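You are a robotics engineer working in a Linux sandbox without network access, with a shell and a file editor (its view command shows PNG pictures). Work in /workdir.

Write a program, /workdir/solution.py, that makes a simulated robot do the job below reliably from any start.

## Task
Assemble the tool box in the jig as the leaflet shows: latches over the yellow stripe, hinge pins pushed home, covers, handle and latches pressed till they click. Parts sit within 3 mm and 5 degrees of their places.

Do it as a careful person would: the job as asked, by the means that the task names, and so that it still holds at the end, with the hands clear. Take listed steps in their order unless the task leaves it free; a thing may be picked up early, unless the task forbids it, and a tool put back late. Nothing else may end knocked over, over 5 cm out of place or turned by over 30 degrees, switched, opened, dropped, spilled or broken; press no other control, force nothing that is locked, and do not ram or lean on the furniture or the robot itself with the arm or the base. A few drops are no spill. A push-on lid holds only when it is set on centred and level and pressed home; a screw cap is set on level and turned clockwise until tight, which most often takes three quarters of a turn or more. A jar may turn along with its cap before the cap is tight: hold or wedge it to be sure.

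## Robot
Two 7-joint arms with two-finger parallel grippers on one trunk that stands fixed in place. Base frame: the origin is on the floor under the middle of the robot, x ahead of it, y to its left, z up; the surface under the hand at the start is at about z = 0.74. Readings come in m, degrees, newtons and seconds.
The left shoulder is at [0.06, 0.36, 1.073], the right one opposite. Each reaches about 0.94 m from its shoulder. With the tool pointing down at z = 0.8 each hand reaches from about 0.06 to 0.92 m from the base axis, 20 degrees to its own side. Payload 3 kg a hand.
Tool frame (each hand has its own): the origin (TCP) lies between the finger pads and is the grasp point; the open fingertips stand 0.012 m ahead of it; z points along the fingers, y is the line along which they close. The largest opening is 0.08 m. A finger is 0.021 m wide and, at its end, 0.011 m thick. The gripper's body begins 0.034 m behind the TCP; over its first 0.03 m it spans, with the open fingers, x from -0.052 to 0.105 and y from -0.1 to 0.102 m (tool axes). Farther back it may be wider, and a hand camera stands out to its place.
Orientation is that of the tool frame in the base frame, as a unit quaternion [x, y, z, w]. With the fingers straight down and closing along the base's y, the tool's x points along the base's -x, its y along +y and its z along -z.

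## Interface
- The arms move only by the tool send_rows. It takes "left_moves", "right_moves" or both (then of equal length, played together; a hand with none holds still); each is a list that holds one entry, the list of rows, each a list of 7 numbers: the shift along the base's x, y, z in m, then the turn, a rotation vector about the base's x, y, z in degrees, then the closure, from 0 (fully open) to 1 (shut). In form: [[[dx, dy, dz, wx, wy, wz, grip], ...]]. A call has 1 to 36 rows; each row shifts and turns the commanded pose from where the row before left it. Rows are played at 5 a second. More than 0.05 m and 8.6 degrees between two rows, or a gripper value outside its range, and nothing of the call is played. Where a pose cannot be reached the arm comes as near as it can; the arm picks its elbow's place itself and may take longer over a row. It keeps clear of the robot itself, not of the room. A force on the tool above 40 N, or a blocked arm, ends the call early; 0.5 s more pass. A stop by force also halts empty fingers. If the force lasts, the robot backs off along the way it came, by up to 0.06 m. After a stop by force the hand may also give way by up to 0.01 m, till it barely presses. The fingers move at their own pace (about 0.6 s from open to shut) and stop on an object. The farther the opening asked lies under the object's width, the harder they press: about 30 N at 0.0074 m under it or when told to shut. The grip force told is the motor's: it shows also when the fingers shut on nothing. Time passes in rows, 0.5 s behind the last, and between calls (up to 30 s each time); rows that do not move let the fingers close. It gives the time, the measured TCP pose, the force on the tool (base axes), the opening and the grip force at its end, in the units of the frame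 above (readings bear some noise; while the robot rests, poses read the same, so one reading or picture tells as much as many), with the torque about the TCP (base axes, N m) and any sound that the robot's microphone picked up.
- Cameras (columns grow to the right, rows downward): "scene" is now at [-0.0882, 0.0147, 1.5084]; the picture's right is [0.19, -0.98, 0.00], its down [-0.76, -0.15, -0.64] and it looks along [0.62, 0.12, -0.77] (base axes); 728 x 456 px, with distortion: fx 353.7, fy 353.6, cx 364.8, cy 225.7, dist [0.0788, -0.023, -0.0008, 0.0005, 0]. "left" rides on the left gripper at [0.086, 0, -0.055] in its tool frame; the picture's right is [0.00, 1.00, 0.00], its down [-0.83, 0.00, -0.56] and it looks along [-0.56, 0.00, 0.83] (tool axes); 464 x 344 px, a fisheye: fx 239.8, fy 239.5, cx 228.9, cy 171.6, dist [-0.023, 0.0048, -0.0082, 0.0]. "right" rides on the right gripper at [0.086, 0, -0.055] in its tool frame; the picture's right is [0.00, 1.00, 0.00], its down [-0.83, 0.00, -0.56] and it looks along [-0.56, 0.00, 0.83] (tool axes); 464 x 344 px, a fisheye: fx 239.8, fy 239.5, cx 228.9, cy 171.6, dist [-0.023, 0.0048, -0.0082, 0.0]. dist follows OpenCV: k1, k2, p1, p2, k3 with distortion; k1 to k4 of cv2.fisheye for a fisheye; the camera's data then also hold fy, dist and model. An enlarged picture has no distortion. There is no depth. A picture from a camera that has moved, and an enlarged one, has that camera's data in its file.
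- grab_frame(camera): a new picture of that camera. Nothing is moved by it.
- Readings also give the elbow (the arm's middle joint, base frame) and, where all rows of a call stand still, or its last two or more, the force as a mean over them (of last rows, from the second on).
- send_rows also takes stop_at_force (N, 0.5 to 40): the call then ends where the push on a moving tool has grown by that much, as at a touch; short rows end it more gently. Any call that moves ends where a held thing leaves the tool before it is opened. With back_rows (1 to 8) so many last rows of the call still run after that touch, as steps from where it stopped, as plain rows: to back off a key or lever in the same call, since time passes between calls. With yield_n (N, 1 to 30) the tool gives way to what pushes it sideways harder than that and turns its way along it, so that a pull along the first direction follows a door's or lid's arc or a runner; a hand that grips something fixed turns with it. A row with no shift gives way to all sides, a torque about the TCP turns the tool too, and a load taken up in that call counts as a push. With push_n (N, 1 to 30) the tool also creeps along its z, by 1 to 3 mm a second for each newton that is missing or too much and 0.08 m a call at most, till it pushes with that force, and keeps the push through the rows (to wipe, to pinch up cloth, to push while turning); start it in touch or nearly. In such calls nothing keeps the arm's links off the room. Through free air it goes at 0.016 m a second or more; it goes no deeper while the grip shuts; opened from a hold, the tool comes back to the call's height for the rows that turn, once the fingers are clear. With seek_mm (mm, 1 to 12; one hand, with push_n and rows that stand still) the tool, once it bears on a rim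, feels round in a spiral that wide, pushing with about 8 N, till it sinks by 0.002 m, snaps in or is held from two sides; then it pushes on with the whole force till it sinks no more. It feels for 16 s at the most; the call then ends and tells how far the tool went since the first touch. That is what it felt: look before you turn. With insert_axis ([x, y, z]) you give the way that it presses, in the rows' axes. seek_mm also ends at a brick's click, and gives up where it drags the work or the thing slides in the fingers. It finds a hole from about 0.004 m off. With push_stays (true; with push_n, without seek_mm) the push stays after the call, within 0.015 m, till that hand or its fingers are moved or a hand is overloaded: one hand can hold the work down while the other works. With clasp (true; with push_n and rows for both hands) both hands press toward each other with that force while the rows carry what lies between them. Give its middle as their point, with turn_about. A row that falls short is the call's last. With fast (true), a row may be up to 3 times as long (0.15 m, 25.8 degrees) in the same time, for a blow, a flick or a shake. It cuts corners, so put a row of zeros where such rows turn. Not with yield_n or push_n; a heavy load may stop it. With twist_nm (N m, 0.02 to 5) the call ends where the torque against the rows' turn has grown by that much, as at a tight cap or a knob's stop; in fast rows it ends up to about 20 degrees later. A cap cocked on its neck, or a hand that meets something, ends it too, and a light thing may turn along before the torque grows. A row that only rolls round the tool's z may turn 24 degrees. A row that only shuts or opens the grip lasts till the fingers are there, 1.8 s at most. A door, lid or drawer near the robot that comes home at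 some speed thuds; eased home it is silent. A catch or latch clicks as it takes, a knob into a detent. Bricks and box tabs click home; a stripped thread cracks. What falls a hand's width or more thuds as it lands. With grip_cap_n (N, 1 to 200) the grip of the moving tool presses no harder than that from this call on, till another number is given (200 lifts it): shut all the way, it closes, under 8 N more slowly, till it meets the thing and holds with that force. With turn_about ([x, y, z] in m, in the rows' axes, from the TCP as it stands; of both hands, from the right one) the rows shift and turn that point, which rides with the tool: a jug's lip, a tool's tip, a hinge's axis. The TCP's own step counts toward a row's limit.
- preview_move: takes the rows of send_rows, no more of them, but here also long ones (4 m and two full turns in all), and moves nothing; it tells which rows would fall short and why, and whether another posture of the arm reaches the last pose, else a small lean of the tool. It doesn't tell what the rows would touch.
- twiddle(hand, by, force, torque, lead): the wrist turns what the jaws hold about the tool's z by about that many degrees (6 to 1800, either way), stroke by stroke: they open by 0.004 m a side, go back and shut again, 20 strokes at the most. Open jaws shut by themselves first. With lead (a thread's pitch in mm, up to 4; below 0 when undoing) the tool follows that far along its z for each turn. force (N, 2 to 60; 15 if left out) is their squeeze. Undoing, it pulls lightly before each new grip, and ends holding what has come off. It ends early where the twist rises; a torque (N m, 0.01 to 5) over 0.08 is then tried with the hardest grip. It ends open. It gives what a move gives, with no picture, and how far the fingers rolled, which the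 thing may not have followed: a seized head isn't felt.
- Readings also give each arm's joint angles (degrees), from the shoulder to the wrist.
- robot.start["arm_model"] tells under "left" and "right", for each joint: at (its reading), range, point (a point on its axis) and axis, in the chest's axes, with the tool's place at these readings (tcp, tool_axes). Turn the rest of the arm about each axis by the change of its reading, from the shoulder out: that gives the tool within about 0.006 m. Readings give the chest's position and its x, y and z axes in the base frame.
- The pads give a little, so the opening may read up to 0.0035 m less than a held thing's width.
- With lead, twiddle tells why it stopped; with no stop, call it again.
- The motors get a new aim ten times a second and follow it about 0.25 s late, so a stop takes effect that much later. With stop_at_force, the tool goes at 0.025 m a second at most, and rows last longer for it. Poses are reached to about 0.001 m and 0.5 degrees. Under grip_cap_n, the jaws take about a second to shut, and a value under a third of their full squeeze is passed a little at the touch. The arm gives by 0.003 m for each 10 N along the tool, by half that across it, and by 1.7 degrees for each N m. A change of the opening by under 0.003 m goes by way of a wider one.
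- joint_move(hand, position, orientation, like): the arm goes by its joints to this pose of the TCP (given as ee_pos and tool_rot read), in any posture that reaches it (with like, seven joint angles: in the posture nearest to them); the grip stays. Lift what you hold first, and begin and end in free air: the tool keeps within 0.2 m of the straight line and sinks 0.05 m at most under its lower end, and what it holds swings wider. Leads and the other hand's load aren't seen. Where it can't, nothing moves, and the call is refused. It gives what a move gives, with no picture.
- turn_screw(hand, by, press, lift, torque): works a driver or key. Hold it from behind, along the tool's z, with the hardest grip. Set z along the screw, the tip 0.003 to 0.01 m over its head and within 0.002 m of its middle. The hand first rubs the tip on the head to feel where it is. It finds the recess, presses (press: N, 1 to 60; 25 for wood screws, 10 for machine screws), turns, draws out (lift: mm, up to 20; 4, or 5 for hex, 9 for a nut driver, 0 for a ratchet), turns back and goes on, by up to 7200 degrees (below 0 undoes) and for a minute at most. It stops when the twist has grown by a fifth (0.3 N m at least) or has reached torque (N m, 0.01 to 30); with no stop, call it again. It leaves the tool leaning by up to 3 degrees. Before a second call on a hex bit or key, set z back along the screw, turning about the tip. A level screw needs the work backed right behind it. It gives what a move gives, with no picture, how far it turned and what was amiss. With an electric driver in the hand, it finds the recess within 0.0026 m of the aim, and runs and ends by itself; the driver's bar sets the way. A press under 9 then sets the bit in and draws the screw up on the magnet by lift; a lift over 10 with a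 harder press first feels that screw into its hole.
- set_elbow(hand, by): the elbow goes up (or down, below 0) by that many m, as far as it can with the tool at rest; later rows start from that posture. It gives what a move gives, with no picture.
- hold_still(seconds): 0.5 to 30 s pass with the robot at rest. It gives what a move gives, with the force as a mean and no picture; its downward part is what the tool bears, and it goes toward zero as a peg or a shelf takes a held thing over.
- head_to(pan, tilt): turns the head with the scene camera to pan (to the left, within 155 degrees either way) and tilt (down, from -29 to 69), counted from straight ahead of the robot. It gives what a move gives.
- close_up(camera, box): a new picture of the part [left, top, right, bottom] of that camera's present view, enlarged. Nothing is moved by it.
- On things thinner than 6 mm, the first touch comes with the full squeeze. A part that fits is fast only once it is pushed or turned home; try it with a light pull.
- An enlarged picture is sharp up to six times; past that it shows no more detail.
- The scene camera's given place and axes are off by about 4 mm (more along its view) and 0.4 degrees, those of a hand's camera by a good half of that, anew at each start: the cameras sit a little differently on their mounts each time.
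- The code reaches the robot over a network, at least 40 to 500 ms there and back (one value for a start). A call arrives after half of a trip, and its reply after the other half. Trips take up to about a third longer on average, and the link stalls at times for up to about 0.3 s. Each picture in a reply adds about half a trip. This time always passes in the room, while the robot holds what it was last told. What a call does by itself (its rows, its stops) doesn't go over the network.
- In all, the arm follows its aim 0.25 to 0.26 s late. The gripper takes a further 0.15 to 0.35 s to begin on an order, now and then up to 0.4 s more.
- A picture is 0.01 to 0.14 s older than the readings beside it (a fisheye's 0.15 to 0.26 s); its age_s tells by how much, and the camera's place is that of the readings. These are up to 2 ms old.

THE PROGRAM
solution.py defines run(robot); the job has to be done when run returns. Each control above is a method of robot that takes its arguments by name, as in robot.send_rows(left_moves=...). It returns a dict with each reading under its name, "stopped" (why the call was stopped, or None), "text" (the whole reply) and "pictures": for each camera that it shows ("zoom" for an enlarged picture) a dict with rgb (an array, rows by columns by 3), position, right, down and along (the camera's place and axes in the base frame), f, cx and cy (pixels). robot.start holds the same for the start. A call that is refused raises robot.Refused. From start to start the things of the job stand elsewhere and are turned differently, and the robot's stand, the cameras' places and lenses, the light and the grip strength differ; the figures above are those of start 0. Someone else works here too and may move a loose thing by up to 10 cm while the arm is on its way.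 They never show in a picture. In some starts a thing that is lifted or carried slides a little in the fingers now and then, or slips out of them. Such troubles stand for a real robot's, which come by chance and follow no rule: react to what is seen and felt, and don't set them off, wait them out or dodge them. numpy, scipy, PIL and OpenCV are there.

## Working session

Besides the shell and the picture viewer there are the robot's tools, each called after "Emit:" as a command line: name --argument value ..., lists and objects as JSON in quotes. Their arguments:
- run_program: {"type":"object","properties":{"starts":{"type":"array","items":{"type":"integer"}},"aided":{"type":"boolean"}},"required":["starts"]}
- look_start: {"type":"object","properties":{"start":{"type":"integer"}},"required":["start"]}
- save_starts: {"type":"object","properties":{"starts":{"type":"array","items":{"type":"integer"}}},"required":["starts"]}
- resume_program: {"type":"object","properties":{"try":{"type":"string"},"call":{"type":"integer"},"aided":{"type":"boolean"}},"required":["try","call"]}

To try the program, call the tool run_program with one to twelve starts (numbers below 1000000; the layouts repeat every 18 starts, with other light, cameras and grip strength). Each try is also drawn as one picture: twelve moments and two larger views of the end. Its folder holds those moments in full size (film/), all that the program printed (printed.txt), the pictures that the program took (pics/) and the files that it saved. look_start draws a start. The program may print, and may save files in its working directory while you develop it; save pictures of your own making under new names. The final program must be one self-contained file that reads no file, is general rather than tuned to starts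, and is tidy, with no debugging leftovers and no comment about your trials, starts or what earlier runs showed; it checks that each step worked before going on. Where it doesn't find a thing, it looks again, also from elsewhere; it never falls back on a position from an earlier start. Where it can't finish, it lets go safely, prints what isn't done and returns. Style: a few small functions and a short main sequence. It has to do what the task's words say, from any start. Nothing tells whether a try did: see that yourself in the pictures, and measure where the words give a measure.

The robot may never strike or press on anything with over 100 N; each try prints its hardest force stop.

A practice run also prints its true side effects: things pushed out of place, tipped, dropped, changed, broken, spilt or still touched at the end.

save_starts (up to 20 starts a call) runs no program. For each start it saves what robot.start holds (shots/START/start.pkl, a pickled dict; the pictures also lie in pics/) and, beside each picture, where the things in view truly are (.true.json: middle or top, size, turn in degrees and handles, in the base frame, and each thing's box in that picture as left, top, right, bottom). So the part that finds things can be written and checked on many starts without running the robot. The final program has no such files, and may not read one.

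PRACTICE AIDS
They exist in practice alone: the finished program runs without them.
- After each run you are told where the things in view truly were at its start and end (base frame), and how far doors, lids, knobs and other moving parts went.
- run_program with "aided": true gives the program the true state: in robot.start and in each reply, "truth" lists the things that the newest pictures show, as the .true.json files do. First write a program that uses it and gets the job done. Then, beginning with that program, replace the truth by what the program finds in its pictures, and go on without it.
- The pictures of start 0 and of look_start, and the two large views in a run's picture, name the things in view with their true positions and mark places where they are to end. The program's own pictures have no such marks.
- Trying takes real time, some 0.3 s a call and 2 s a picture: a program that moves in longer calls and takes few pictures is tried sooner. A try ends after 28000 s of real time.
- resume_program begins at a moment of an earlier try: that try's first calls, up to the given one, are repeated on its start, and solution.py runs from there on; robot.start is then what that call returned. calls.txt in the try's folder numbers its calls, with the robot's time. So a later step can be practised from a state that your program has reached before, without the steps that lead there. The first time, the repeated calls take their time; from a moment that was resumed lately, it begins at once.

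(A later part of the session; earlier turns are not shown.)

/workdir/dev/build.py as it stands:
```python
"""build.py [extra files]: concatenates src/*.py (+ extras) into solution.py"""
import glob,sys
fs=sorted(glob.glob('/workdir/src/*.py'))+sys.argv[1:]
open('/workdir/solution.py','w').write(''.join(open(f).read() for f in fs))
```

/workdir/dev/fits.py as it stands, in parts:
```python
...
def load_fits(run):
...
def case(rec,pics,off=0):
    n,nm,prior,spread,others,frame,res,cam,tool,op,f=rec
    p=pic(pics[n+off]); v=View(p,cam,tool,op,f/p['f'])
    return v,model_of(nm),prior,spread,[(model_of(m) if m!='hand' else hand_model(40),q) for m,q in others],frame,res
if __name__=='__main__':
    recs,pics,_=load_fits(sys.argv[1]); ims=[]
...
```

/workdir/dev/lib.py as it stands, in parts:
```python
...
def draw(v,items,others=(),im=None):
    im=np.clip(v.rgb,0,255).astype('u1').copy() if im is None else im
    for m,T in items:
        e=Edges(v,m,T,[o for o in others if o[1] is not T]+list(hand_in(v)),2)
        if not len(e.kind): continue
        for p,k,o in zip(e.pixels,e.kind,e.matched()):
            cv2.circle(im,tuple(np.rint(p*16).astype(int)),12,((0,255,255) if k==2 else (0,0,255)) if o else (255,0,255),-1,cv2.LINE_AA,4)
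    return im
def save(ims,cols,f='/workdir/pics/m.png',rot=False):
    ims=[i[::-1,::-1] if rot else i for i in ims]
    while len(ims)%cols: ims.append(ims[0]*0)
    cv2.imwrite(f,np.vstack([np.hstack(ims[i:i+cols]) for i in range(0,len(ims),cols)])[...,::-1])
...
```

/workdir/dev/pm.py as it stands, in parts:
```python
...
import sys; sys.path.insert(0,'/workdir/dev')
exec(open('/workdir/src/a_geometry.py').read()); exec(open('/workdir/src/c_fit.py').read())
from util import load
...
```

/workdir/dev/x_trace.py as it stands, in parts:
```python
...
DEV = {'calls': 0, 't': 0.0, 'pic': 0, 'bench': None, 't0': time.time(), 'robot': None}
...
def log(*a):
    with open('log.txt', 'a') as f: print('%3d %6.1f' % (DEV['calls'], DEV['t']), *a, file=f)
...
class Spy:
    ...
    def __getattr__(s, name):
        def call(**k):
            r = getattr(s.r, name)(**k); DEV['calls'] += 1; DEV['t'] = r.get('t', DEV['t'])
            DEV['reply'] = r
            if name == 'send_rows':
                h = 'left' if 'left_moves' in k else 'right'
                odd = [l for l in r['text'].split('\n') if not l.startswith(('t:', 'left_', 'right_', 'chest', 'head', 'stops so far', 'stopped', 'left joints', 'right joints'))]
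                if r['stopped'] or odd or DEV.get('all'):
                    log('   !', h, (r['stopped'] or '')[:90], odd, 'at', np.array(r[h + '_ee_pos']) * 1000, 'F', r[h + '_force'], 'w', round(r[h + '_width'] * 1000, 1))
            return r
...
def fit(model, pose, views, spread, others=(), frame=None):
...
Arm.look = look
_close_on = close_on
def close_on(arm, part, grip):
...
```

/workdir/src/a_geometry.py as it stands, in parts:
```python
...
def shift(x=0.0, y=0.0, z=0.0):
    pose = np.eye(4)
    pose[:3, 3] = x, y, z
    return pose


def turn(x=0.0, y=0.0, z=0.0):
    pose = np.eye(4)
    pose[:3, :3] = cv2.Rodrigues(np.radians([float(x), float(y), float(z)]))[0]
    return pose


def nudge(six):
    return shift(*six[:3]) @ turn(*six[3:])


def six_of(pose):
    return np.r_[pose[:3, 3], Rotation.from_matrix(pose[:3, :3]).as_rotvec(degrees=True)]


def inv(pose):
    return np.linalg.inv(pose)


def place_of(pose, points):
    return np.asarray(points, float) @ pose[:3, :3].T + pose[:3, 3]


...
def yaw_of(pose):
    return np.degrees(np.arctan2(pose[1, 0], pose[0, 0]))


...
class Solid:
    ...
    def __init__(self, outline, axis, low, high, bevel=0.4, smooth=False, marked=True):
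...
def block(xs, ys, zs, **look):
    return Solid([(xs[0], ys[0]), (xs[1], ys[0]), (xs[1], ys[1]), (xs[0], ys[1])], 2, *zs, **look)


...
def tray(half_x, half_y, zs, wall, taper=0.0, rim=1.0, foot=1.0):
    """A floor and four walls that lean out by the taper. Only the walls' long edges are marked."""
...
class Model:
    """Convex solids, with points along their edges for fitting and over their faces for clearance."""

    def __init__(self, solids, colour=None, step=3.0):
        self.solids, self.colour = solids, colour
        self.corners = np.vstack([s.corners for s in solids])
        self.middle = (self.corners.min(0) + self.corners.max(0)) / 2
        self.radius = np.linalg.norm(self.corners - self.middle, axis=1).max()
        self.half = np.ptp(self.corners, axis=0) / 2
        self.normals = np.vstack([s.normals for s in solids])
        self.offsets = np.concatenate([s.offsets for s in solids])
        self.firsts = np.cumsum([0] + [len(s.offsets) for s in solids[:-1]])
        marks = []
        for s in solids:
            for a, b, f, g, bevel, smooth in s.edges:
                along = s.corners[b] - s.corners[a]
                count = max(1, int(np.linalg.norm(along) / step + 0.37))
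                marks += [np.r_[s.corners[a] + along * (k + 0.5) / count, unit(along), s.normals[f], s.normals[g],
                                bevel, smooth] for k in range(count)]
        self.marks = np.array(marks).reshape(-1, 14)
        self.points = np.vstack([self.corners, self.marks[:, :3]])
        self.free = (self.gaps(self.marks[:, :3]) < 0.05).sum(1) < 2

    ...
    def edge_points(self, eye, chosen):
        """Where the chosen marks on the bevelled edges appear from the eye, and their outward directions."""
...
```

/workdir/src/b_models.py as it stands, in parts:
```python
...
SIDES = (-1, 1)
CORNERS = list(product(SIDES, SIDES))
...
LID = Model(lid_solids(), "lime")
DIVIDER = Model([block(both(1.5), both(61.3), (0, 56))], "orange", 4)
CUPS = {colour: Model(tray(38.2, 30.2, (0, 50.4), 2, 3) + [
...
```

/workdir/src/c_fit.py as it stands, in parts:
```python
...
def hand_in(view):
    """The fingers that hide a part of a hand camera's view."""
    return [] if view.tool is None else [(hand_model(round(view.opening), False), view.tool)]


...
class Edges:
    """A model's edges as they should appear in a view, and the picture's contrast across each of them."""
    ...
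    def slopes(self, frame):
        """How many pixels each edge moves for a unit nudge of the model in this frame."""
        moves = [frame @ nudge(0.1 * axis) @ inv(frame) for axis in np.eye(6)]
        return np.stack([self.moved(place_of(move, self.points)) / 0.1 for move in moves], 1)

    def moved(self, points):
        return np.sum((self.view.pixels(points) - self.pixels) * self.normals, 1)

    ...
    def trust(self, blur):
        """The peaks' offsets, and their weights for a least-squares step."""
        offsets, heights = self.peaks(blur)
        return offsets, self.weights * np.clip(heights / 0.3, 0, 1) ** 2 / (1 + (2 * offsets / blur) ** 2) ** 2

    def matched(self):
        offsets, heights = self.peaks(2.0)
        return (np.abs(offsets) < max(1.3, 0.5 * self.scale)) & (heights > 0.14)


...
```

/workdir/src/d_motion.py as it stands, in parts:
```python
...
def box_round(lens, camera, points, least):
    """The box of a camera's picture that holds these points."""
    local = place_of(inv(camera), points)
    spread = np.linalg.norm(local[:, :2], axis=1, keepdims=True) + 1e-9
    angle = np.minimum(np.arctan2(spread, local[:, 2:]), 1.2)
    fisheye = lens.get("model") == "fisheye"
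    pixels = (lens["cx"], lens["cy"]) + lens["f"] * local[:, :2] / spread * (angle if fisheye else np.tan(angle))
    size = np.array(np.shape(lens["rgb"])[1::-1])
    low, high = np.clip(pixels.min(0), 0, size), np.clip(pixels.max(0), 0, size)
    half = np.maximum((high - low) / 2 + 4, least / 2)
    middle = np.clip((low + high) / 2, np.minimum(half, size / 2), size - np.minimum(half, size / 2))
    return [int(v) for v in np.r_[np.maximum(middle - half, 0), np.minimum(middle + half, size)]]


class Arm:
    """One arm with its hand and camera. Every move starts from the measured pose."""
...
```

Emit:
run_program --starts '[0,5]'

```text
start 0: the program ran to its end; ended at 192 s after 83 calls; force stops 0; side effects: tb divider1 is still touched; picture: runs/012_start0/film.png
truly, at the start (base frame, m): tool box body middle [0.753, 0.48, 0.784], turned -99.0 degrees; small box lid middle [0.655, -0.254, 0.756], turned -103.0 degrees; divider middle [0.438, 0.287, 0.772], turned -90.0 degrees; divider middle [0.438, 0.243, 0.772], turned -90.0 degrees; parts cup middle [0.39, 0.564, 0.769], turned -149.0 degrees; parts cup middle [0.397, 0.419, 0.769], turned 24.0 degrees; parts cup middle [0.529, 0.526, 0.769], turned -91.0 degrees; parts cup middle [0.584, 0.392, 0.769], turned -51.0 degrees; hinge pin middle [0.425, 0.182, 0.765], turned -90.0 degrees; bit holder middle [0.454, -0.324, 0.747], turned -85.0 degrees; hinge pin middle [0.425, 0.138, 0.765], turned -90.0 degrees; bit holder middle [0.467, -0.165, 0.747], turned -86.0 degrees; compartment cover middle [0.431, -0.232, 0.75], turned -92.0 degrees; clip latch middle [0.369, -0.023, 0.75], turned -176.0 degrees; compartment cover middle [0.46, -0.396, 0.75], turned 94.0 degrees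; clip latch middle [0.405, -0.021, 0.777], turned -90.0 degrees
truly, at the end (base frame, m): tool box body middle [0.62, 0.101, 0.796], turned -90.0 degrees; small box lid middle [0.655, -0.254, 0.756], turned -103.0 degrees; divider middle [0.438, 0.287, 0.772], turned -90.0 degrees; divider middle [0.622, 0.142, 0.849], turned -90.0 degrees; parts cup middle [0.39, 0.564, 0.769], turned -149.0 degrees; parts cup middle [0.397, 0.419, 0.769], turned 24.0 degrees; parts cup middle [0.529, 0.526, 0.769], turned -91.0 degrees; parts cup middle [0.584, 0.392, 0.769], turned -51.0 degrees; hinge pin middle [0.425, 0.182, 0.765], turned -90.0 degrees; bit holder middle [0.454, -0.324, 0.747], turned -85.0 degrees; hinge pin middle [0.425, 0.138, 0.765], turned -90.0 degrees; bit holder middle [0.467, -0.165, 0.747], turned -86.0 degrees; compartment cover middle [0.431, -0.232, 0.75], turned -92.0 degrees; clip latch middle [0.369, -0.023, 0.75], turned -176.0 degrees; compartment cover middle [0.46, -0.396, 0.75], turned 94.0 degrees; clip latch middle [0.405, -0.021, 0.777], turned -90.0 degrees
EXC 83 Trouble('the divider does not go in')

start 5: the program ran to its end; ended at 169 s after 77 calls; force stops 0; side effects: tb divider0 is still touched; picture: runs/012_start5/film.png
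truly, at the start (base frame, m): tool box body middle [0.76, 0.347, 0.784], turned 169.0 degrees; small box lid middle [0.705, -0.356, 0.756], turned 92.0 degrees; divider middle [0.488, 0.187, 0.772], turned -90.0 degrees; divider middle [0.488, 0.143, 0.772], turned -90.0 degrees; parts cup middle [0.538, 0.534, 0.769], turned -101.0 degrees; parts cup middle [0.445, 0.302, 0.769], turned -104.0 degrees; parts cup middle [0.54, 0.423, 0.769], turned -92.0 degrees; parts cup middle [0.567, 0.291, 0.769], turned -89.0 degrees; hinge pin middle [0.475, 0.082, 0.765], turned -90.0 degrees; bit holder middle [0.522, -0.201, 0.747], turned -86.0 degrees; hinge pin middle [0.475, 0.038, 0.765], turned -90.0 degrees; bit holder middle [0.491, -0.254, 0.747], turned -90.0 degrees; compartment cover middle [0.485, -0.342, 0.75], turned -81.0 degrees; clip latch middle [0.53, 0.029, 0.747], turned 3.0 degrees; compartment cover middle [0.53, -0.5, 0.75], turned -35.0 degrees; clip latch middle [0.41, -0.22, 0.747], turned -5.0 degrees
truly, at the end (base frame, m): tool box body middle [0.669, 0.0, 0.796], turned -90.0 degrees; small box lid middle [0.705, -0.356, 0.756], turned 92.0 degrees; divider middle [0.668, 0.044, 0.847], turned -90.0 degrees; divider middle [0.488, 0.143, 0.772], turned -90.0 degrees; parts cup middle [0.538, 0.534, 0.769], turned -101.0 degrees; parts cup middle [0.445, 0.302, 0.769], turned -104.0 degrees; parts cup middle [0.54, 0.423, 0.769], turned -92.0 degrees; parts cup middle [0.567, 0.291, 0.769], turned -89.0 degrees; hinge pin middle [0.475, 0.082, 0.765], turned -90.0 degrees; bit holder middle [0.522, -0.201, 0.747], turned -86.0 degrees; hinge pin middle [0.475, 0.038, 0.765], turned -90.0 degrees; bit holder middle [0.491, -0.254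, 0.747], turned -90.0 degrees; compartment cover middle [0.485, -0.342, 0.75], turned -81.0 degrees; clip latch middle [0.53, 0.029, 0.747], turned 3.0 degrees; compartment cover middle [0.53, -0.5, 0.75], turned -35.0 degrees; clip latch middle [0.41, -0.22, 0.747], turned -5.0 degrees
EXC 77 Trouble('the divider does not go in')
```

```bash
cd /workdir; cat > dev/lg.sh <<'E'
#!/bin/bash
# lg.sh run [from-call] : condensed log
awk -v a=${2:-0} -v b=${3:-99999} '$1+0>=a && $1+0<=b' /workdir/runs/$1*/log.txt | grep -v "^ *File\|^    [a-z~^ ]\|Traceback\|^$" | sed -e 's/stopped in row/row/; s/ ([a-z]* hand)//; s/the force on the tool changed by as much as was asked.*com[a-z ]*/TOUCH/; s/  */ /g; s/\[ /[/g; s/ \]/]/g; s/\. / /g; s/\.\]/]/g' | cut -c1-${W:-200}
E
chmod +x dev/lg.sh; dev/lg.sh 012_start0 23; sed -i 's/^    off=.*/    off=0/' dev/fits.py; python dev/fits.py 012_start0 $(grep -o "fit [BD][A-Z]* pic [0-9]*" runs/012_start0/log.txt | awk '{print $4}' | uniq | head -8)
```

```text
 23 52.7 fit JIG pic 23 d [-5.9 -7.7 0.5 -0.2 0 -0.2] q 0.97 0.86 mid [616.8 101.3 761.5] yaw -90.0
 24 59.9 calibrated [([3.52, -0.84, -1.43, 0.22, -0.1, -0.17], np.float64(0.996)), ([2.38, 0.31, -0.61, 0.0, -0.04, 0.07], np.float64(1.0053))] [614.94, 99.82, 752.03, -0.03, -0.04, -90.04]
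 24 59.9 === assemble body [0 0 0] real 77
 26 90.6 fit BODY pic 26 d [0.6 1.4 0.1 0.1 0.1 -0.1] q 0.84 0.72 mid [753.2 480.2 784.6] yaw -99.4
 26 90.6 pick BODY@[753 480 785] Hold(left c3.9 w2 at [686 489 802] spin -99 lean [12 -2] post [546 32 -46])
 33 103.6 closed 2.8 of 2.5 F [1 1.5 0.3]
 35 106.8 insert Hold(left c0.5 w2 at [551 97 814] spin -90 lean [12 -0] post [495 39 -1]) JIG@[615 100 761] [0 0 0 0 0 0]
 38 112.4 fit BODY pic 38 d [-0.4 0.1 -1.4 0.4 -0.4 0] q 0.84 0.73 mid [619.2 100 827.6] yaw -89.9
 38 112.4 fit JIG pic 38 d [0.2 -0.1 -0 0 -0 0.1] q 0.72 0.69 mid [614.9 99.7 761] yaw -90.0
 43 121.6 ! left row 7: the force on the tool changed by as much as was asked; the c [] at [551.9 98.3 814] F [-0.7, -0.8, -2.6] w 2.8
 43 121.6 let go [-0.3 0.7 1.4 0.1 -0.1 -0] F [-0.7 -0.8 -2.6]
 47 126.5 fit BODY pic 47 d [-0.5 0.3 -0.7 -0.8 0.2 0.2] q 0.89 0.68 mid [619.9 100.8 797.2] yaw -89.9
 47 126.5 === assemble divider [-43 0 2.5] real 140
 50 142.0 fit DIVIDER pic 50 d [1.9 1.1 0 0.1 -0 -0.4] q 0.78 0.89 mid [437.9 287.3 772] yaw -90.1
 52 145.1 fit DIVIDER pic 52 d [-3.1 -0.1 0 0 0 0.1] q 0.88 0.20 mid [434 242.9 772] yaw -90.1
 52 145.1 pick DIVIDER@[434 243 772] Hold(right c0.7 w3 at [431 243 797] spin 179 lean [0 -12] post [606 36 61])
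 59 156.9 closed 2.2 of 3 F [-0.7 0.4 -0.1]
 61 159.9 insert Hold(right c0.5 w3 at [613 144 808] spin -179 lean [0 -11] post [636 39 83]) BODY@[620 101 797] [-43 0 2 0 0 0]
 64 164.2 fit DIVIDER pic 64 d [-0.4 -0.2 -0.3 -0.1 0.8 0.1] q 0.89 0.79 mid [617 144.4 858.6] yaw 89.8
 64 164.2 fit BODY pic 64 d [1 -0.7 -0.1 0.1 -0 -0.2] q 0.79 0.42 mid [619.1 99.8 797.1] yaw -90.0
 69 172.2 ! right row 4: the force on the tool changed by as much as was asked; the [] at [614.7 143 876.4] F [-0.4, -0.1, -1.0] w 2.2
 71 173.9 fit DIVIDER pic 71 d [-0.6 -0 -0.2 0 0.5 -0] q 0.89 0.75 mid [615 143.1 859.1] yaw 90.2
 71 173.9 fit BODY pic 71 d [0.2 -0.1 -0.2 0 0 0] q 0.81 0.55 mid [619.1 99.6 796.9] yaw -90.0
 76 181.8 ! right row 4: the force on the tool changed by as much as was asked; the [] at [614.2 142.7 875] F [-0.4, 0.4, 0.0] w 2.2
 78 183.5 fit DIVIDER pic 78 d [-0.5 -0 -0.3 -0 -0 0] q 0.87 0.68 mid [614.7 142.5 858.4] yaw 90.2
 78 183.5 fit BODY pic 78 d [-0.3 -0.5 -0.1 -0 0 -0.1] q 0.77 0.56 mid [618.6 99.9 796.9] yaw -90.1
 83 191.6 ! right row 4: the force on the tool changed by as much as was asked; the [] at [615.5 142.2 873.8] F [-0.6, -0.6, 0.1] w 2.2
 83 191.6 END real 216
```

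View /workdir/pics/m.png

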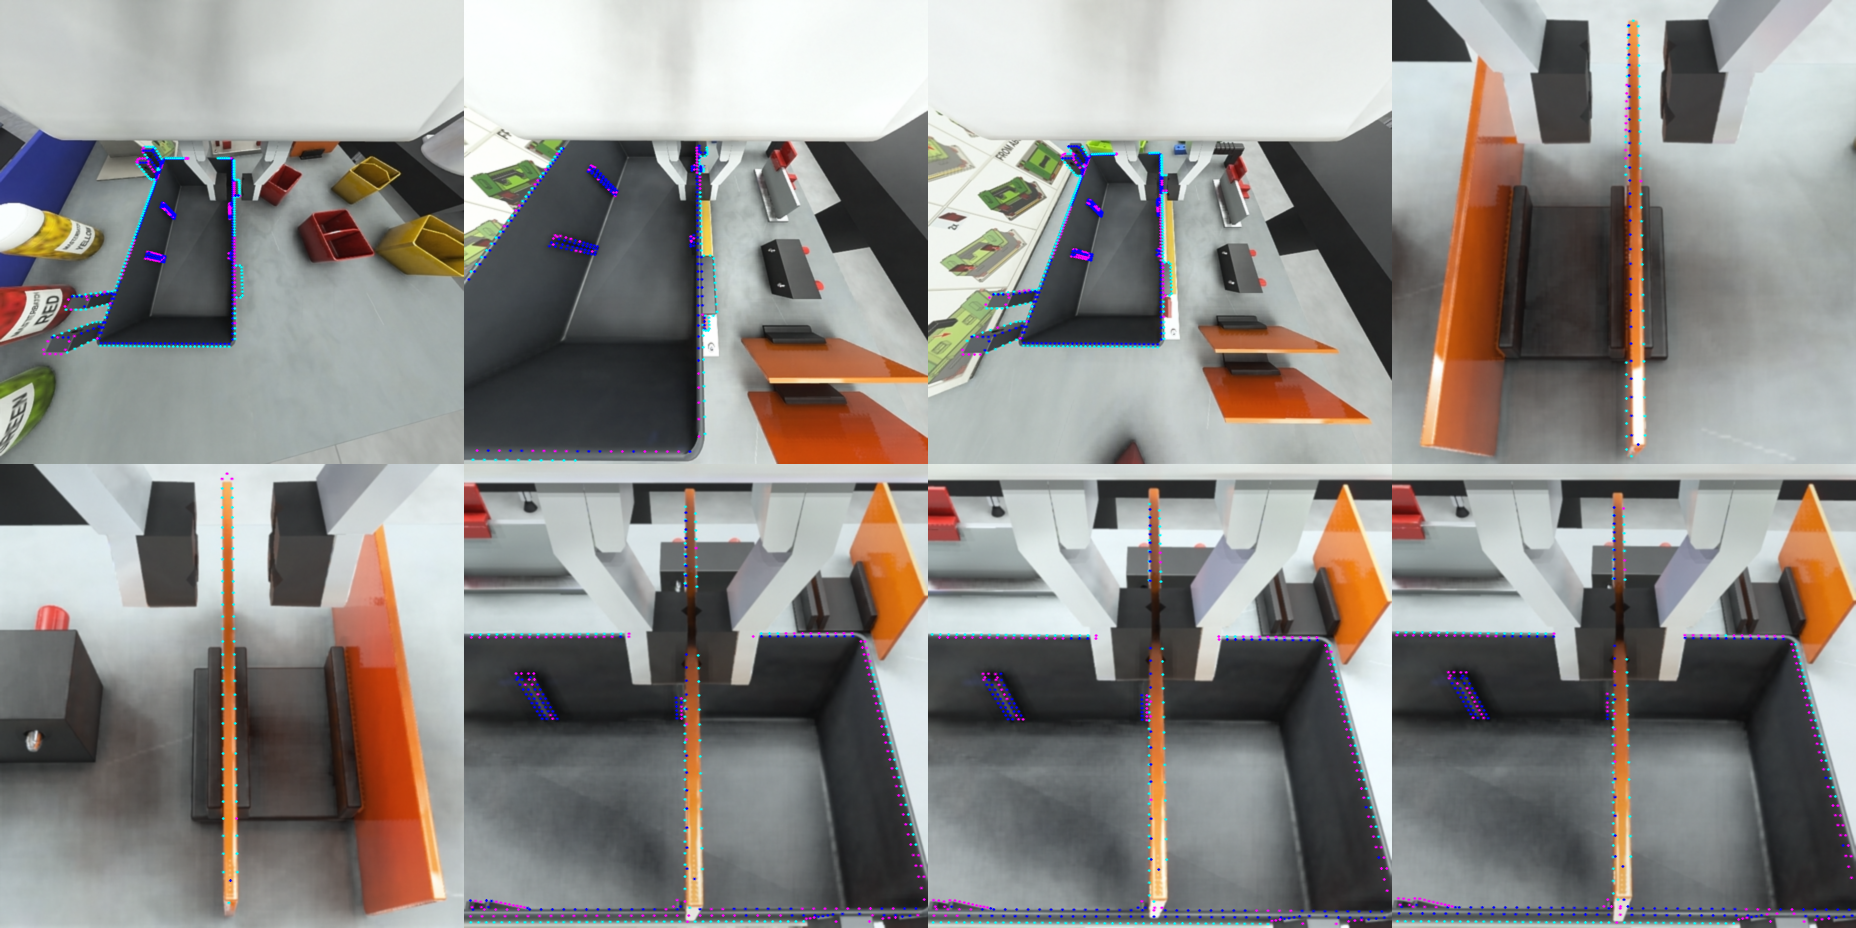

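```bash
cd /workdir; python - <<'E'
s=open('src/a_geometry.py').read()
s=s.replace("def __init__(self, solids, colour=None, step=3.0):","def __init__(self, solids, colour=None, step=3.0, least=1):").replace("count = max(1, int(","count = max(least, int(")
open('src/a_geometry.py','w').write(s)
s=open('src/b_models.py').read()
s=s.replace('(0, 56))], "orange", 4)','(0, 56), bevel=0.2)], "orange", 6, 7)')
open('src/b_models.py','w').write(s)
E
cat > dev/tune.py <<'E'
import sys; _A=sys.argv; sys.argv=sys.argv[:1]
exec(open('/workdir/dev/fits.py').read().split("if __name__")[0])
sys.argv=_A
def cases(run,name,ns=None):
    recs,pics,_=load_fits(run); d={}
    for r in recs:
        if r[1]==name and (ns is None or r[0] in ns): d[r[0]]=r
    return {n:case(r,pics) for n,r in d.items()}
def tune(build,p0,groups,sig=1.0,rounds=(3,2,1.5,1.5)):
    """groups: list of (pose, spread, [(view, others)])"""
    keys=list(p0); p=np.array([p0[k] for k in keys],float); poses=[g[0] for g in groups]; tot=np.zeros((len(groups),6))
    for blur in rounds:
        m=build(**dict(zip(keys,p))); ms=[build(**dict(zip(keys,p+0.01*e))) for e in np.eye(len(p))]
        n=len(p)+6*len(groups); H=np.zeros((n,n)); g=np.zeros(n)
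        H[:len(p),:len(p)]=np.eye(len(p))/sig**2; g[:len(p)]=-(p-list(p0.values()))/sig**2; q=[]
        for i,(pose,spread,vs) in enumerate(groups):
            at=pose@nudge(tot[i]); sl=slice(len(p)+6*i,len(p)+6*i+6); sp=np.array(spread,float)
            H[sl,sl]+=np.diag(sp**-2); g[sl]-=tot[i]/sp**2
            for v,oth in vs:
                e=Edges(v,m,at,list(oth)+hand_in(v),2.5); eye=place_of(inv(at),v.pose[:3,3])
                off,w=e.trust(blur*max(1,e.scale/4)); w=w/max(1,(e.scale/3)**2); J=np.zeros((len(off),n)); J[:,sl]=e.slopes(at)
                for k,mk in enumerate(ms):
                    if len(mk.marks)==len(m.marks): J[:,k]=e.moved(place_of(at,mk.edge_points(eye,e.chosen)[0]))/0.01
                H+=J.T@(J*w[:,None]); g+=J.T@(off*w); q.append(e.matched().mean())
        d=np.linalg.solve(H,g); p+=d[:len(p)]; tot+=d[len(p):].reshape(-1,6)
    sd=np.sqrt(np.diag(np.linalg.inv(H)))
    print(' '.join(f'{k}={v:.2f}±{s:.2f}' for k,v,s in zip(keys,p,sd)),'q',np.round(np.mean(q),2)); print(tot.round(2).tolist())
    return build(**dict(zip(keys,p))),[g[0]@nudge(t) for g,t in zip(groups,tot)]
E
cat > /tmp/b.py <<'E'
exec(open('/workdir/dev/tune.py').read())
def build(hx,hy,h,wall,taper,rim,ly0,ly1,lz,l0,l1,l2,l3,cy,cz,rz,ry,r0,r1):
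    solids = tray(hx, hy, (0, h), wall, taper,rim)
    for s in SIDES:
        solids += [block((s * a, s * b), (ly0, ly1), (58.5, lz)) for a,b in ((l0,l1),(l2,l3))]
        solids += [block((s * 57, s * 93), (-65, cy), (49, cz), bevel=0.8)]
        solids += [block((s * 43 + k * r0, s * 43 + k * r1), (t * 62.5, t * ry), (2.5, rz)) for k, t in CORNERS]
    return Model(solids,'dark',4)
G=[]
for run in('012_start0','012_start5'):
    c=cases(run,'BODY'); ns=sorted(c); print(ns)
    def lev(p,z): return shift(*p[:2,3],z)@turn(z=yaw_of(p))
    G.append((lev(c[ns[0]][6],740),(2,2,.1,.02,.02,1),[(c[ns[0]][0],c[ns[0]][4])]))
    G.append((lev(c[ns[-4]][6],752),(2,2,.1,.02,.02,1),[(c[n][0],c[n][4]) for n in ns[-4:-1]]))
m,P=tune(build,dict(hx=130,hy=65,h=68,wall=2.5,taper=1,rim=1,ly0=65.5,ly1=82.6,lz=89,l0=87,l1=97,l2=115,l3=125,cy=-74.5,cz=53,rz=45,ry=57.3,r0=1.8,r1=4.9),G)
for p in P: print(six_of(p))
ims=[draw(v,[(m,p)],o) for g,p in zip(G,P) for v,o in g[2][:2]]
save([cv2.resize(i,None,fx=1.5,fy=1.5) for i in ims],3,rot=True)
for run in('012_start0','012_start5'):
    for n,(v,mm,prior,sp,oth,fr,res) in cases(run,'DIVIDER').items():
        r=fit(mm,prior,[v],sp,oth,fr); print(n,place_of(prior,mm.middle),place_of(res,mm.middle),place_of(r.pose,mm.middle),r[1:])
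E
python /tmp/b.py
```

```text
[26, 38, 47, 64, 71, 78]
[26, 38, 47, 58, 65, 72]
hx=129.88±0.16 hy=64.29±0.12 h=68.27±0.20 wall=1.77±0.16 taper=0.95±0.14 rim=0.31±0.42 ly0=65.52±0.16 ly1=81.56±0.29 lz=89.06±0.20 l0=87.01±0.16 l1=96.56±0.16 l2=114.73±0.19 l3=124.51±0.20 cy=-74.42±0.23 cz=53.04±0.54 rz=44.86±0.51 ry=57.41±0.14 r0=2.05±0.18 r1=4.87±0.19 q 0.63
[[0.15, 0.03, -0.01, -0.0, 0.0, 0.02], [0.16, 0.08, 0.03, -0.0, -0.0, -0.09], [0.26, -0.43, -0.02, -0.0, 0.0, 0.0], [-0.03, -0.37, 0.02, 0.0, 0.0, -0.0]]
[749.15 480.8  739.99  -0.     0.   -99.35]
[615.38 100.71 752.03  -0.    -0.   -89.95]
[761.06 351.05 739.98  -0.    -0.   169.33]
[664.02   0.28 752.02   0.    -0.   -90.09]
50 [436.03 286.19 772.  ] [437.88 287.27 772.03] [437.9  287.24 772.  ] (np.float64(0.8), np.float64(0.8387096774193549))
52 [437.03 243.01 772.  ] [433.97 242.94 772.01] [437.64 242.87 772.04] (np.float64(0.9310344827586207), np.float64(0.5454545454545454))
64 [617.02 144.25 858.39] [616.97 144.38 858.6 ] [617.11 144.43 858.58] (np.float64(0.8888888888888888), np.float64(0.8461538461538461))
71 [615.41 143.08 858.98] [614.96 143.1  859.06] [615.29 143.09 858.86] (np.float64(0.8863636363636364), np.float64(0.6153846153846154))
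78 [615.26 142.45 858.26] [614.68 142.48 858.43] [614.59 142.48 858.41] (np.float64(0.8863636363636364), np.float64(0.6538461538461539))
50 [488.11 186.89 772.  ] [488.19 187.02 771.96] [488.31 186.9  771.78] (np.float64(0.7833333333333333), np.float64(0.2727272727272727))
58 [664.64  42.98 859.46] [663.05  42.85 859.31] [664.7   42.86 859.9 ] (np.float64(0.9365079365079365), np.float64(0.6363636363636364))
65 [664.19  43.54 858.98] [663.71  43.55 858.99] [665.88  43.56 859.63] (np.float64(0.9253731343283582), np.float64(0.45454545454545453))
72 [665.68  43.37 858.77] [665.44  43.34 858.94] [667.75  43.32 859.54] (np.float64(0.9365079365079365), np.float64(0.6363636363636364))
```

View /workdir/pics/m.png

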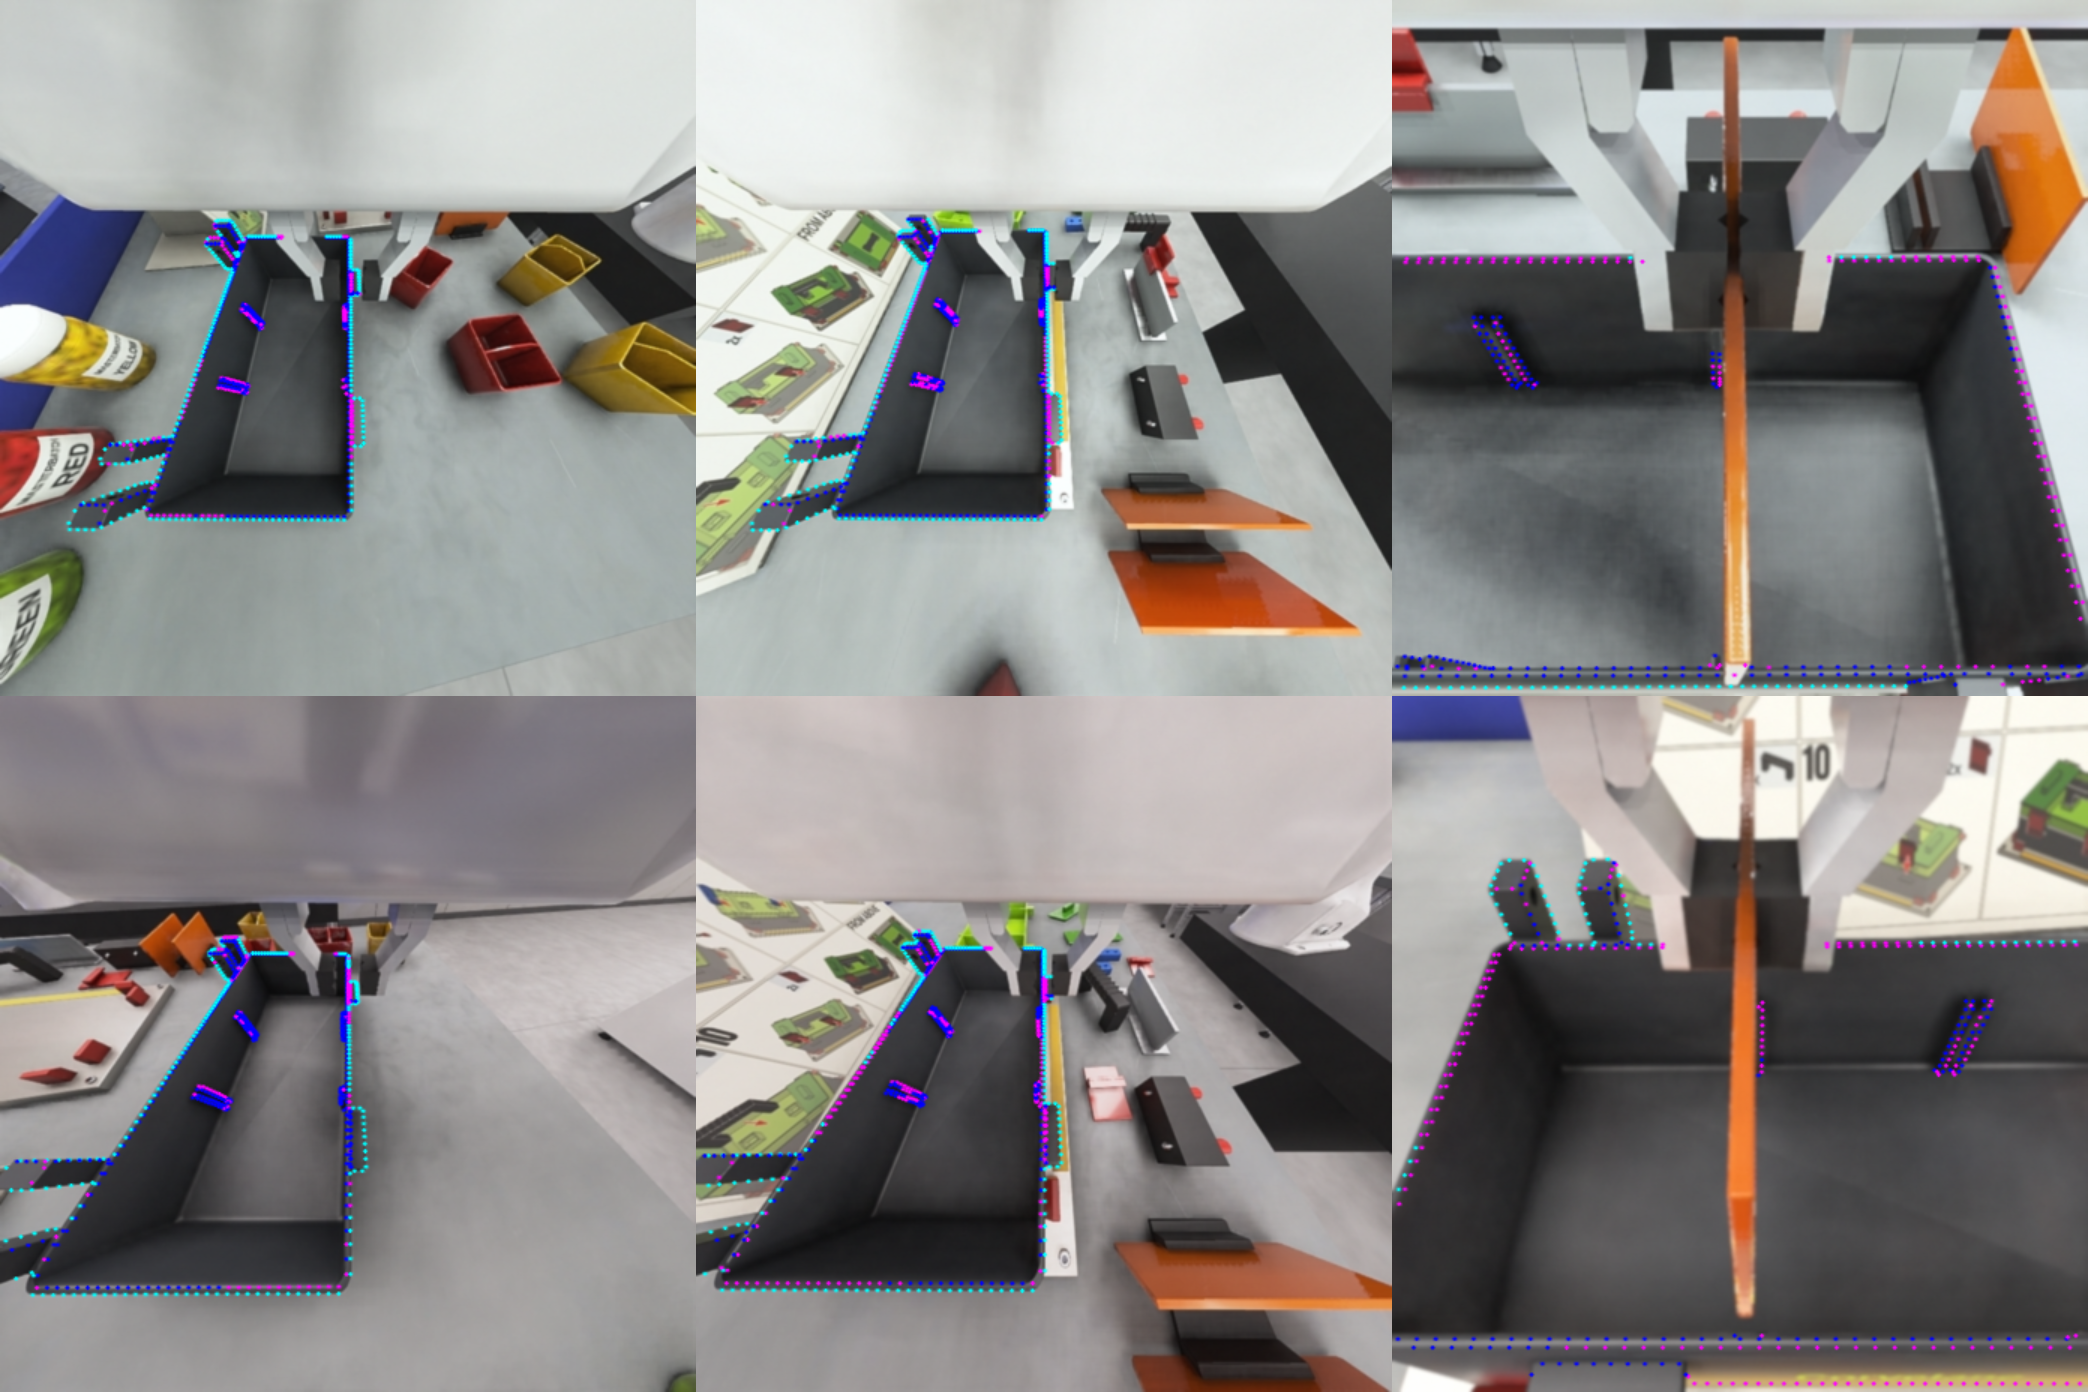

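```bash
cd /workdir; python - <<'E'
s=open('src/d_motion.py').read()
s=s.replace('''    size = np.array(np.shape(lens["rgb"])[1::-1])
''','''    size = np.array(np.shape(lens["rgb"])[1::-1])
    if fisheye:
        pixels = np.clip(pixels, size * (0.16, 0), size * (0.84, 0.88))
''')
open('src/d_motion.py','w').write(s)
s=open('dev/x_trace.py').read()
s=s.replace('''_close_on = close_on''','''_settle = Arm.settle
def settle(self, goal, within=0.5):
    e0, n = six_of(inv(self.tool) @ goal), DEV['calls']; _settle(self, goal, within)
    with open('settle.txt', 'a') as f: print(n, self.name, DEV['calls'] - n, e0, six_of(inv(self.tool) @ goal).round(2).tolist(), file=f)
Arm.settle = settle
_close_on = close_on''')
s=s.replace("(r['stopped'] or '')[:90]","(r['stopped'] or '').replace('the force on the tool changed by as much as was asked', 'TOUCH').split(';')[0][:120]")
open('dev/x_trace.py','w').write(s)
E
python dev/build.py dev/x_trace.py
```

```text
(no output)
```

Emit:
run_program --starts '[0,5,13]'

```text
start 0: the program ran to its end; ended at 232 s after 100 calls; force stops 0; side effects: none; picture: runs/013_start0/film.png
truly, at the start (base frame, m): tool box body middle [0.753, 0.48, 0.784], turned -99.0 degrees; small box lid middle [0.655, -0.254, 0.756], turned -103.0 degrees; divider middle [0.438, 0.287, 0.772], turned -90.0 degrees; divider middle [0.438, 0.243, 0.772], turned -90.0 degrees; parts cup middle [0.39, 0.564, 0.769], turned -149.0 degrees; parts cup middle [0.397, 0.419, 0.769], turned 24.0 degrees; parts cup middle [0.529, 0.526, 0.769], turned -91.0 degrees; parts cup middle [0.584, 0.392, 0.769], turned -51.0 degrees; hinge pin middle [0.425, 0.182, 0.765], turned -90.0 degrees; bit holder middle [0.454, -0.324, 0.747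], turned -85.0 degrees; hinge pin middle [0.425, 0.138, 0.765], turned -90.0 degrees; bit holder middle [0.467, -0.165, 0.747], turned -86.0 degrees; compartment cover middle [0.431, -0.232, 0.75], turned -92.0 degrees; clip latch middle [0.369, -0.023, 0.75], turned -176.0 degrees; compartment cover middle [0.46, -0.396, 0.75], turned 94.0 degrees; clip latch middle [0.405, -0.021, 0.777], turned -90.0 degrees
truly, at the end (base frame, m): tool box body middle [0.619, 0.1, 0.796], turned -90.0 degrees; small box lid middle [0.655, -0.254, 0.756], turned -103.0 degrees; divider middle [0.615, 0.056, 0.784], turned 90.0 degrees; divider middle [0.615, 0.142, 0.784], turned -90.0 degrees; parts cup middle [0.39, 0.564, 0.769], turned -149.0 degrees; parts cup middle [0.397, 0.419, 0.769], turned 24.0 degrees; parts cup middle [0.529, 0.526, 0.769], turned -91.0 degrees; parts cup middle [0.584, 0.392, 0.769], turned -51.0 degrees; hinge pin middle [0.425, 0.182, 0.765], turned -90.0 degrees; bit holder middle [0.454, -0.324, 0.747], turned -85.0 degrees; hinge pin middle [0.425, 0.138, 0.765], turned -90.0 degrees; bit holder middle [0.467, -0.165, 0.747], turned -86.0 degrees; compartment cover middle [0.431, -0.232, 0.75], turned -92.0 degrees; clip latch middle [0.369, -0.023, 0.75], turned -176.0 degrees; compartment cover middle [0.46, -0.396, 0.75], turned 94.0 degrees; clip latch middle [0.405, -0.021, 0.777], turned -90.0 degrees
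EXC 100 Trouble('the divider is not between the fingers as it was')

start 5: the program ran to its end; ended at 222 s after 105 calls; force stops 0; side effects: tb divider1 is still touched; picture: runs/013_start5/film.png
truly, at the start (base frame, m): tool box body middle [0.76, 0.347, 0.784], turned 169.0 degrees; small box lid middle [0.705, -0.356, 0.756], turned 92.0 degrees; divider middle [0.488, 0.187, 0.772], turned -90.0 degrees; divider middle [0.488, 0.143, 0.772], turned -90.0 degrees; parts cup middle [0.538, 0.534, 0.769], turned -101.0 degrees; parts cup middle [0.445, 0.302, 0.769], turned -104.0 degrees; parts cup middle [0.54, 0.423, 0.769], turned -92.0 degrees; parts cup middle [0.567, 0.291, 0.769], turned -89.0 degrees; hinge pin middle [0.475, 0.082, 0.765], turned -90.0 degrees; bit holder middle [0.522, -0.201, 0.747], turned -86.0 degrees; hinge pin middle [0.475, 0.038, 0.765], turned -90.0 degrees; bit holder middle [0.491, -0.254, 0.747], turned -90.0 degrees; compartment cover middle [0.485, -0.342, 0.75], turned -81.0 degrees; clip latch middle [0.53, 0.029, 0.747], turned 3.0 degrees; compartment cover middle [0.53, -0.5, 0.75], turned -35.0 degrees; clip latch middle [0.41, -0.22, 0.747], turned -5.0 degrees
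truly, at the end (base frame, m): tool box body middle [0.668, -0.001, 0.796], turned -90.0 degrees; small box lid middle [0.705, -0.356, 0.756], turned 92.0 degrees; divider middle [0.664, 0.042, 0.784], turned -90.0 degrees; divider middle [0.665, -0.044, 0.784], turned -90.0 degrees; parts cup middle [0.538, 0.534, 0.769], turned -101.0 degrees; parts cup middle [0.445, 0.302, 0.769], turned -104.0 degrees; parts cup middle [0.54, 0.423, 0.769], turned -92.0 degrees; parts cup middle [0.567, 0.291, 0.769], turned -89.0 degrees; hinge pin middle [0.475, 0.082, 0.765], turned -90.0 degrees; bit holder middle [0.522, -0.201, 0.747], turned -86.0 degrees; hinge pin middle [0.475, 0.038, 0.765], turned -90.0 degrees; bit holder middle [0.491, -0.254, 0.747], turned -90.0 degrees; compartment cover middle [0.485, -0.342, 0.75], turned -81.0 degrees; clip latch middle [0.53, 0.029, 0.747], turned 3.0 degrees; compartment cover middle [0.53, -0.5, 0.75], turned -35.0 degrees; clip latch middle [0.41, -0.22, 0.747], turned -5.0 degrees
EXC 105 Trouble('the divider does not go in')

start 13: the program ran to its end; ended at 134 s after 54 calls; force stops 0; side effects: tb body is still touched; picture: runs/013_start13/film.png
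truly, at the start (base frame, m): tool box body middle [0.779, 0.39, 0.784], turned -89.0 degrees; small box lid middle [0.815, -0.239, 0.756], turned -3.0 degrees; divider middle [0.538, 0.237, 0.772], turned -90.0 degrees; divider middle [0.538, 0.193, 0.772], turned -90.0 degrees; parts cup middle [0.493, 0.5, 0.769], turned -14.0 degrees; parts cup middle [0.493, 0.317, 0.769], turned -82.0 degrees; parts cup middle [0.616, 0.505, 0.769], turned -114.0 degrees; parts cup middle [0.645, 0.324, 0.769], turned -102.0 degrees; hinge pin middle [0.525, 0.132, 0.765], turned -90.0 degrees; bit holder middle [0.506, -0.168, 0.747], turned -90.0 degrees; hinge pin middle [0.525, 0.088, 0.765], turned -90.0 degrees; bit holder middle [0.565, -0.207, 0.747], turned -92.0 degrees; compartment cover middle [0.589, -0.318, 0.75], turned -100.0 degrees; clip latch middle [0.434, 0.0, 0.747], turned 85.0 degrees; compartment cover middle [0.694, -0.437, 0.75], turned 71.0 degrees; clip latch middle [0.632, -0.144, 0.747], turned 171.0 degrees
truly, at the end (base frame, m): tool box body middle [0.718, 0.05, 0.797], turned -90.0 degrees; small box lid middle [0.815, -0.239, 0.756], turned -3.0 degrees; divider middle [0.538, 0.237, 0.772], turned -90.0 degrees; divider middle [0.538, 0.193, 0.772], turned -90.0 degrees; parts cup middle [0.493, 0.5, 0.769], turned -14.0 degrees; parts cup middle [0.493, 0.317, 0.769], turned -82.0 degrees; parts cup middle [0.616, 0.505, 0.769], turned -114.0 degrees; parts cup middle [0.645, 0.324, 0.769], turned -102.0 degrees; hinge pin middle [0.525, 0.132, 0.765], turned -90.0 degrees; bit holder middle [0.506, -0.168, 0.747], turned -90.0 degrees; hinge pin middle [0.525, 0.088, 0.765], turned -90.0 degrees; bit holder middle [0.565, -0.207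, 0.747], turned -92.0 degrees; compartment cover middle [0.589, -0.318, 0.75], turned -100.0 degrees; clip latch middle [0.434, 0.0, 0.747], turned 85.0 degrees; compartment cover middle [0.694, -0.437, 0.75], turned 71.0 degrees; clip latch middle [0.632, -0.144, 0.747], turned 171.0 degrees
EXC 54 Trouble('the body does not go in')
```

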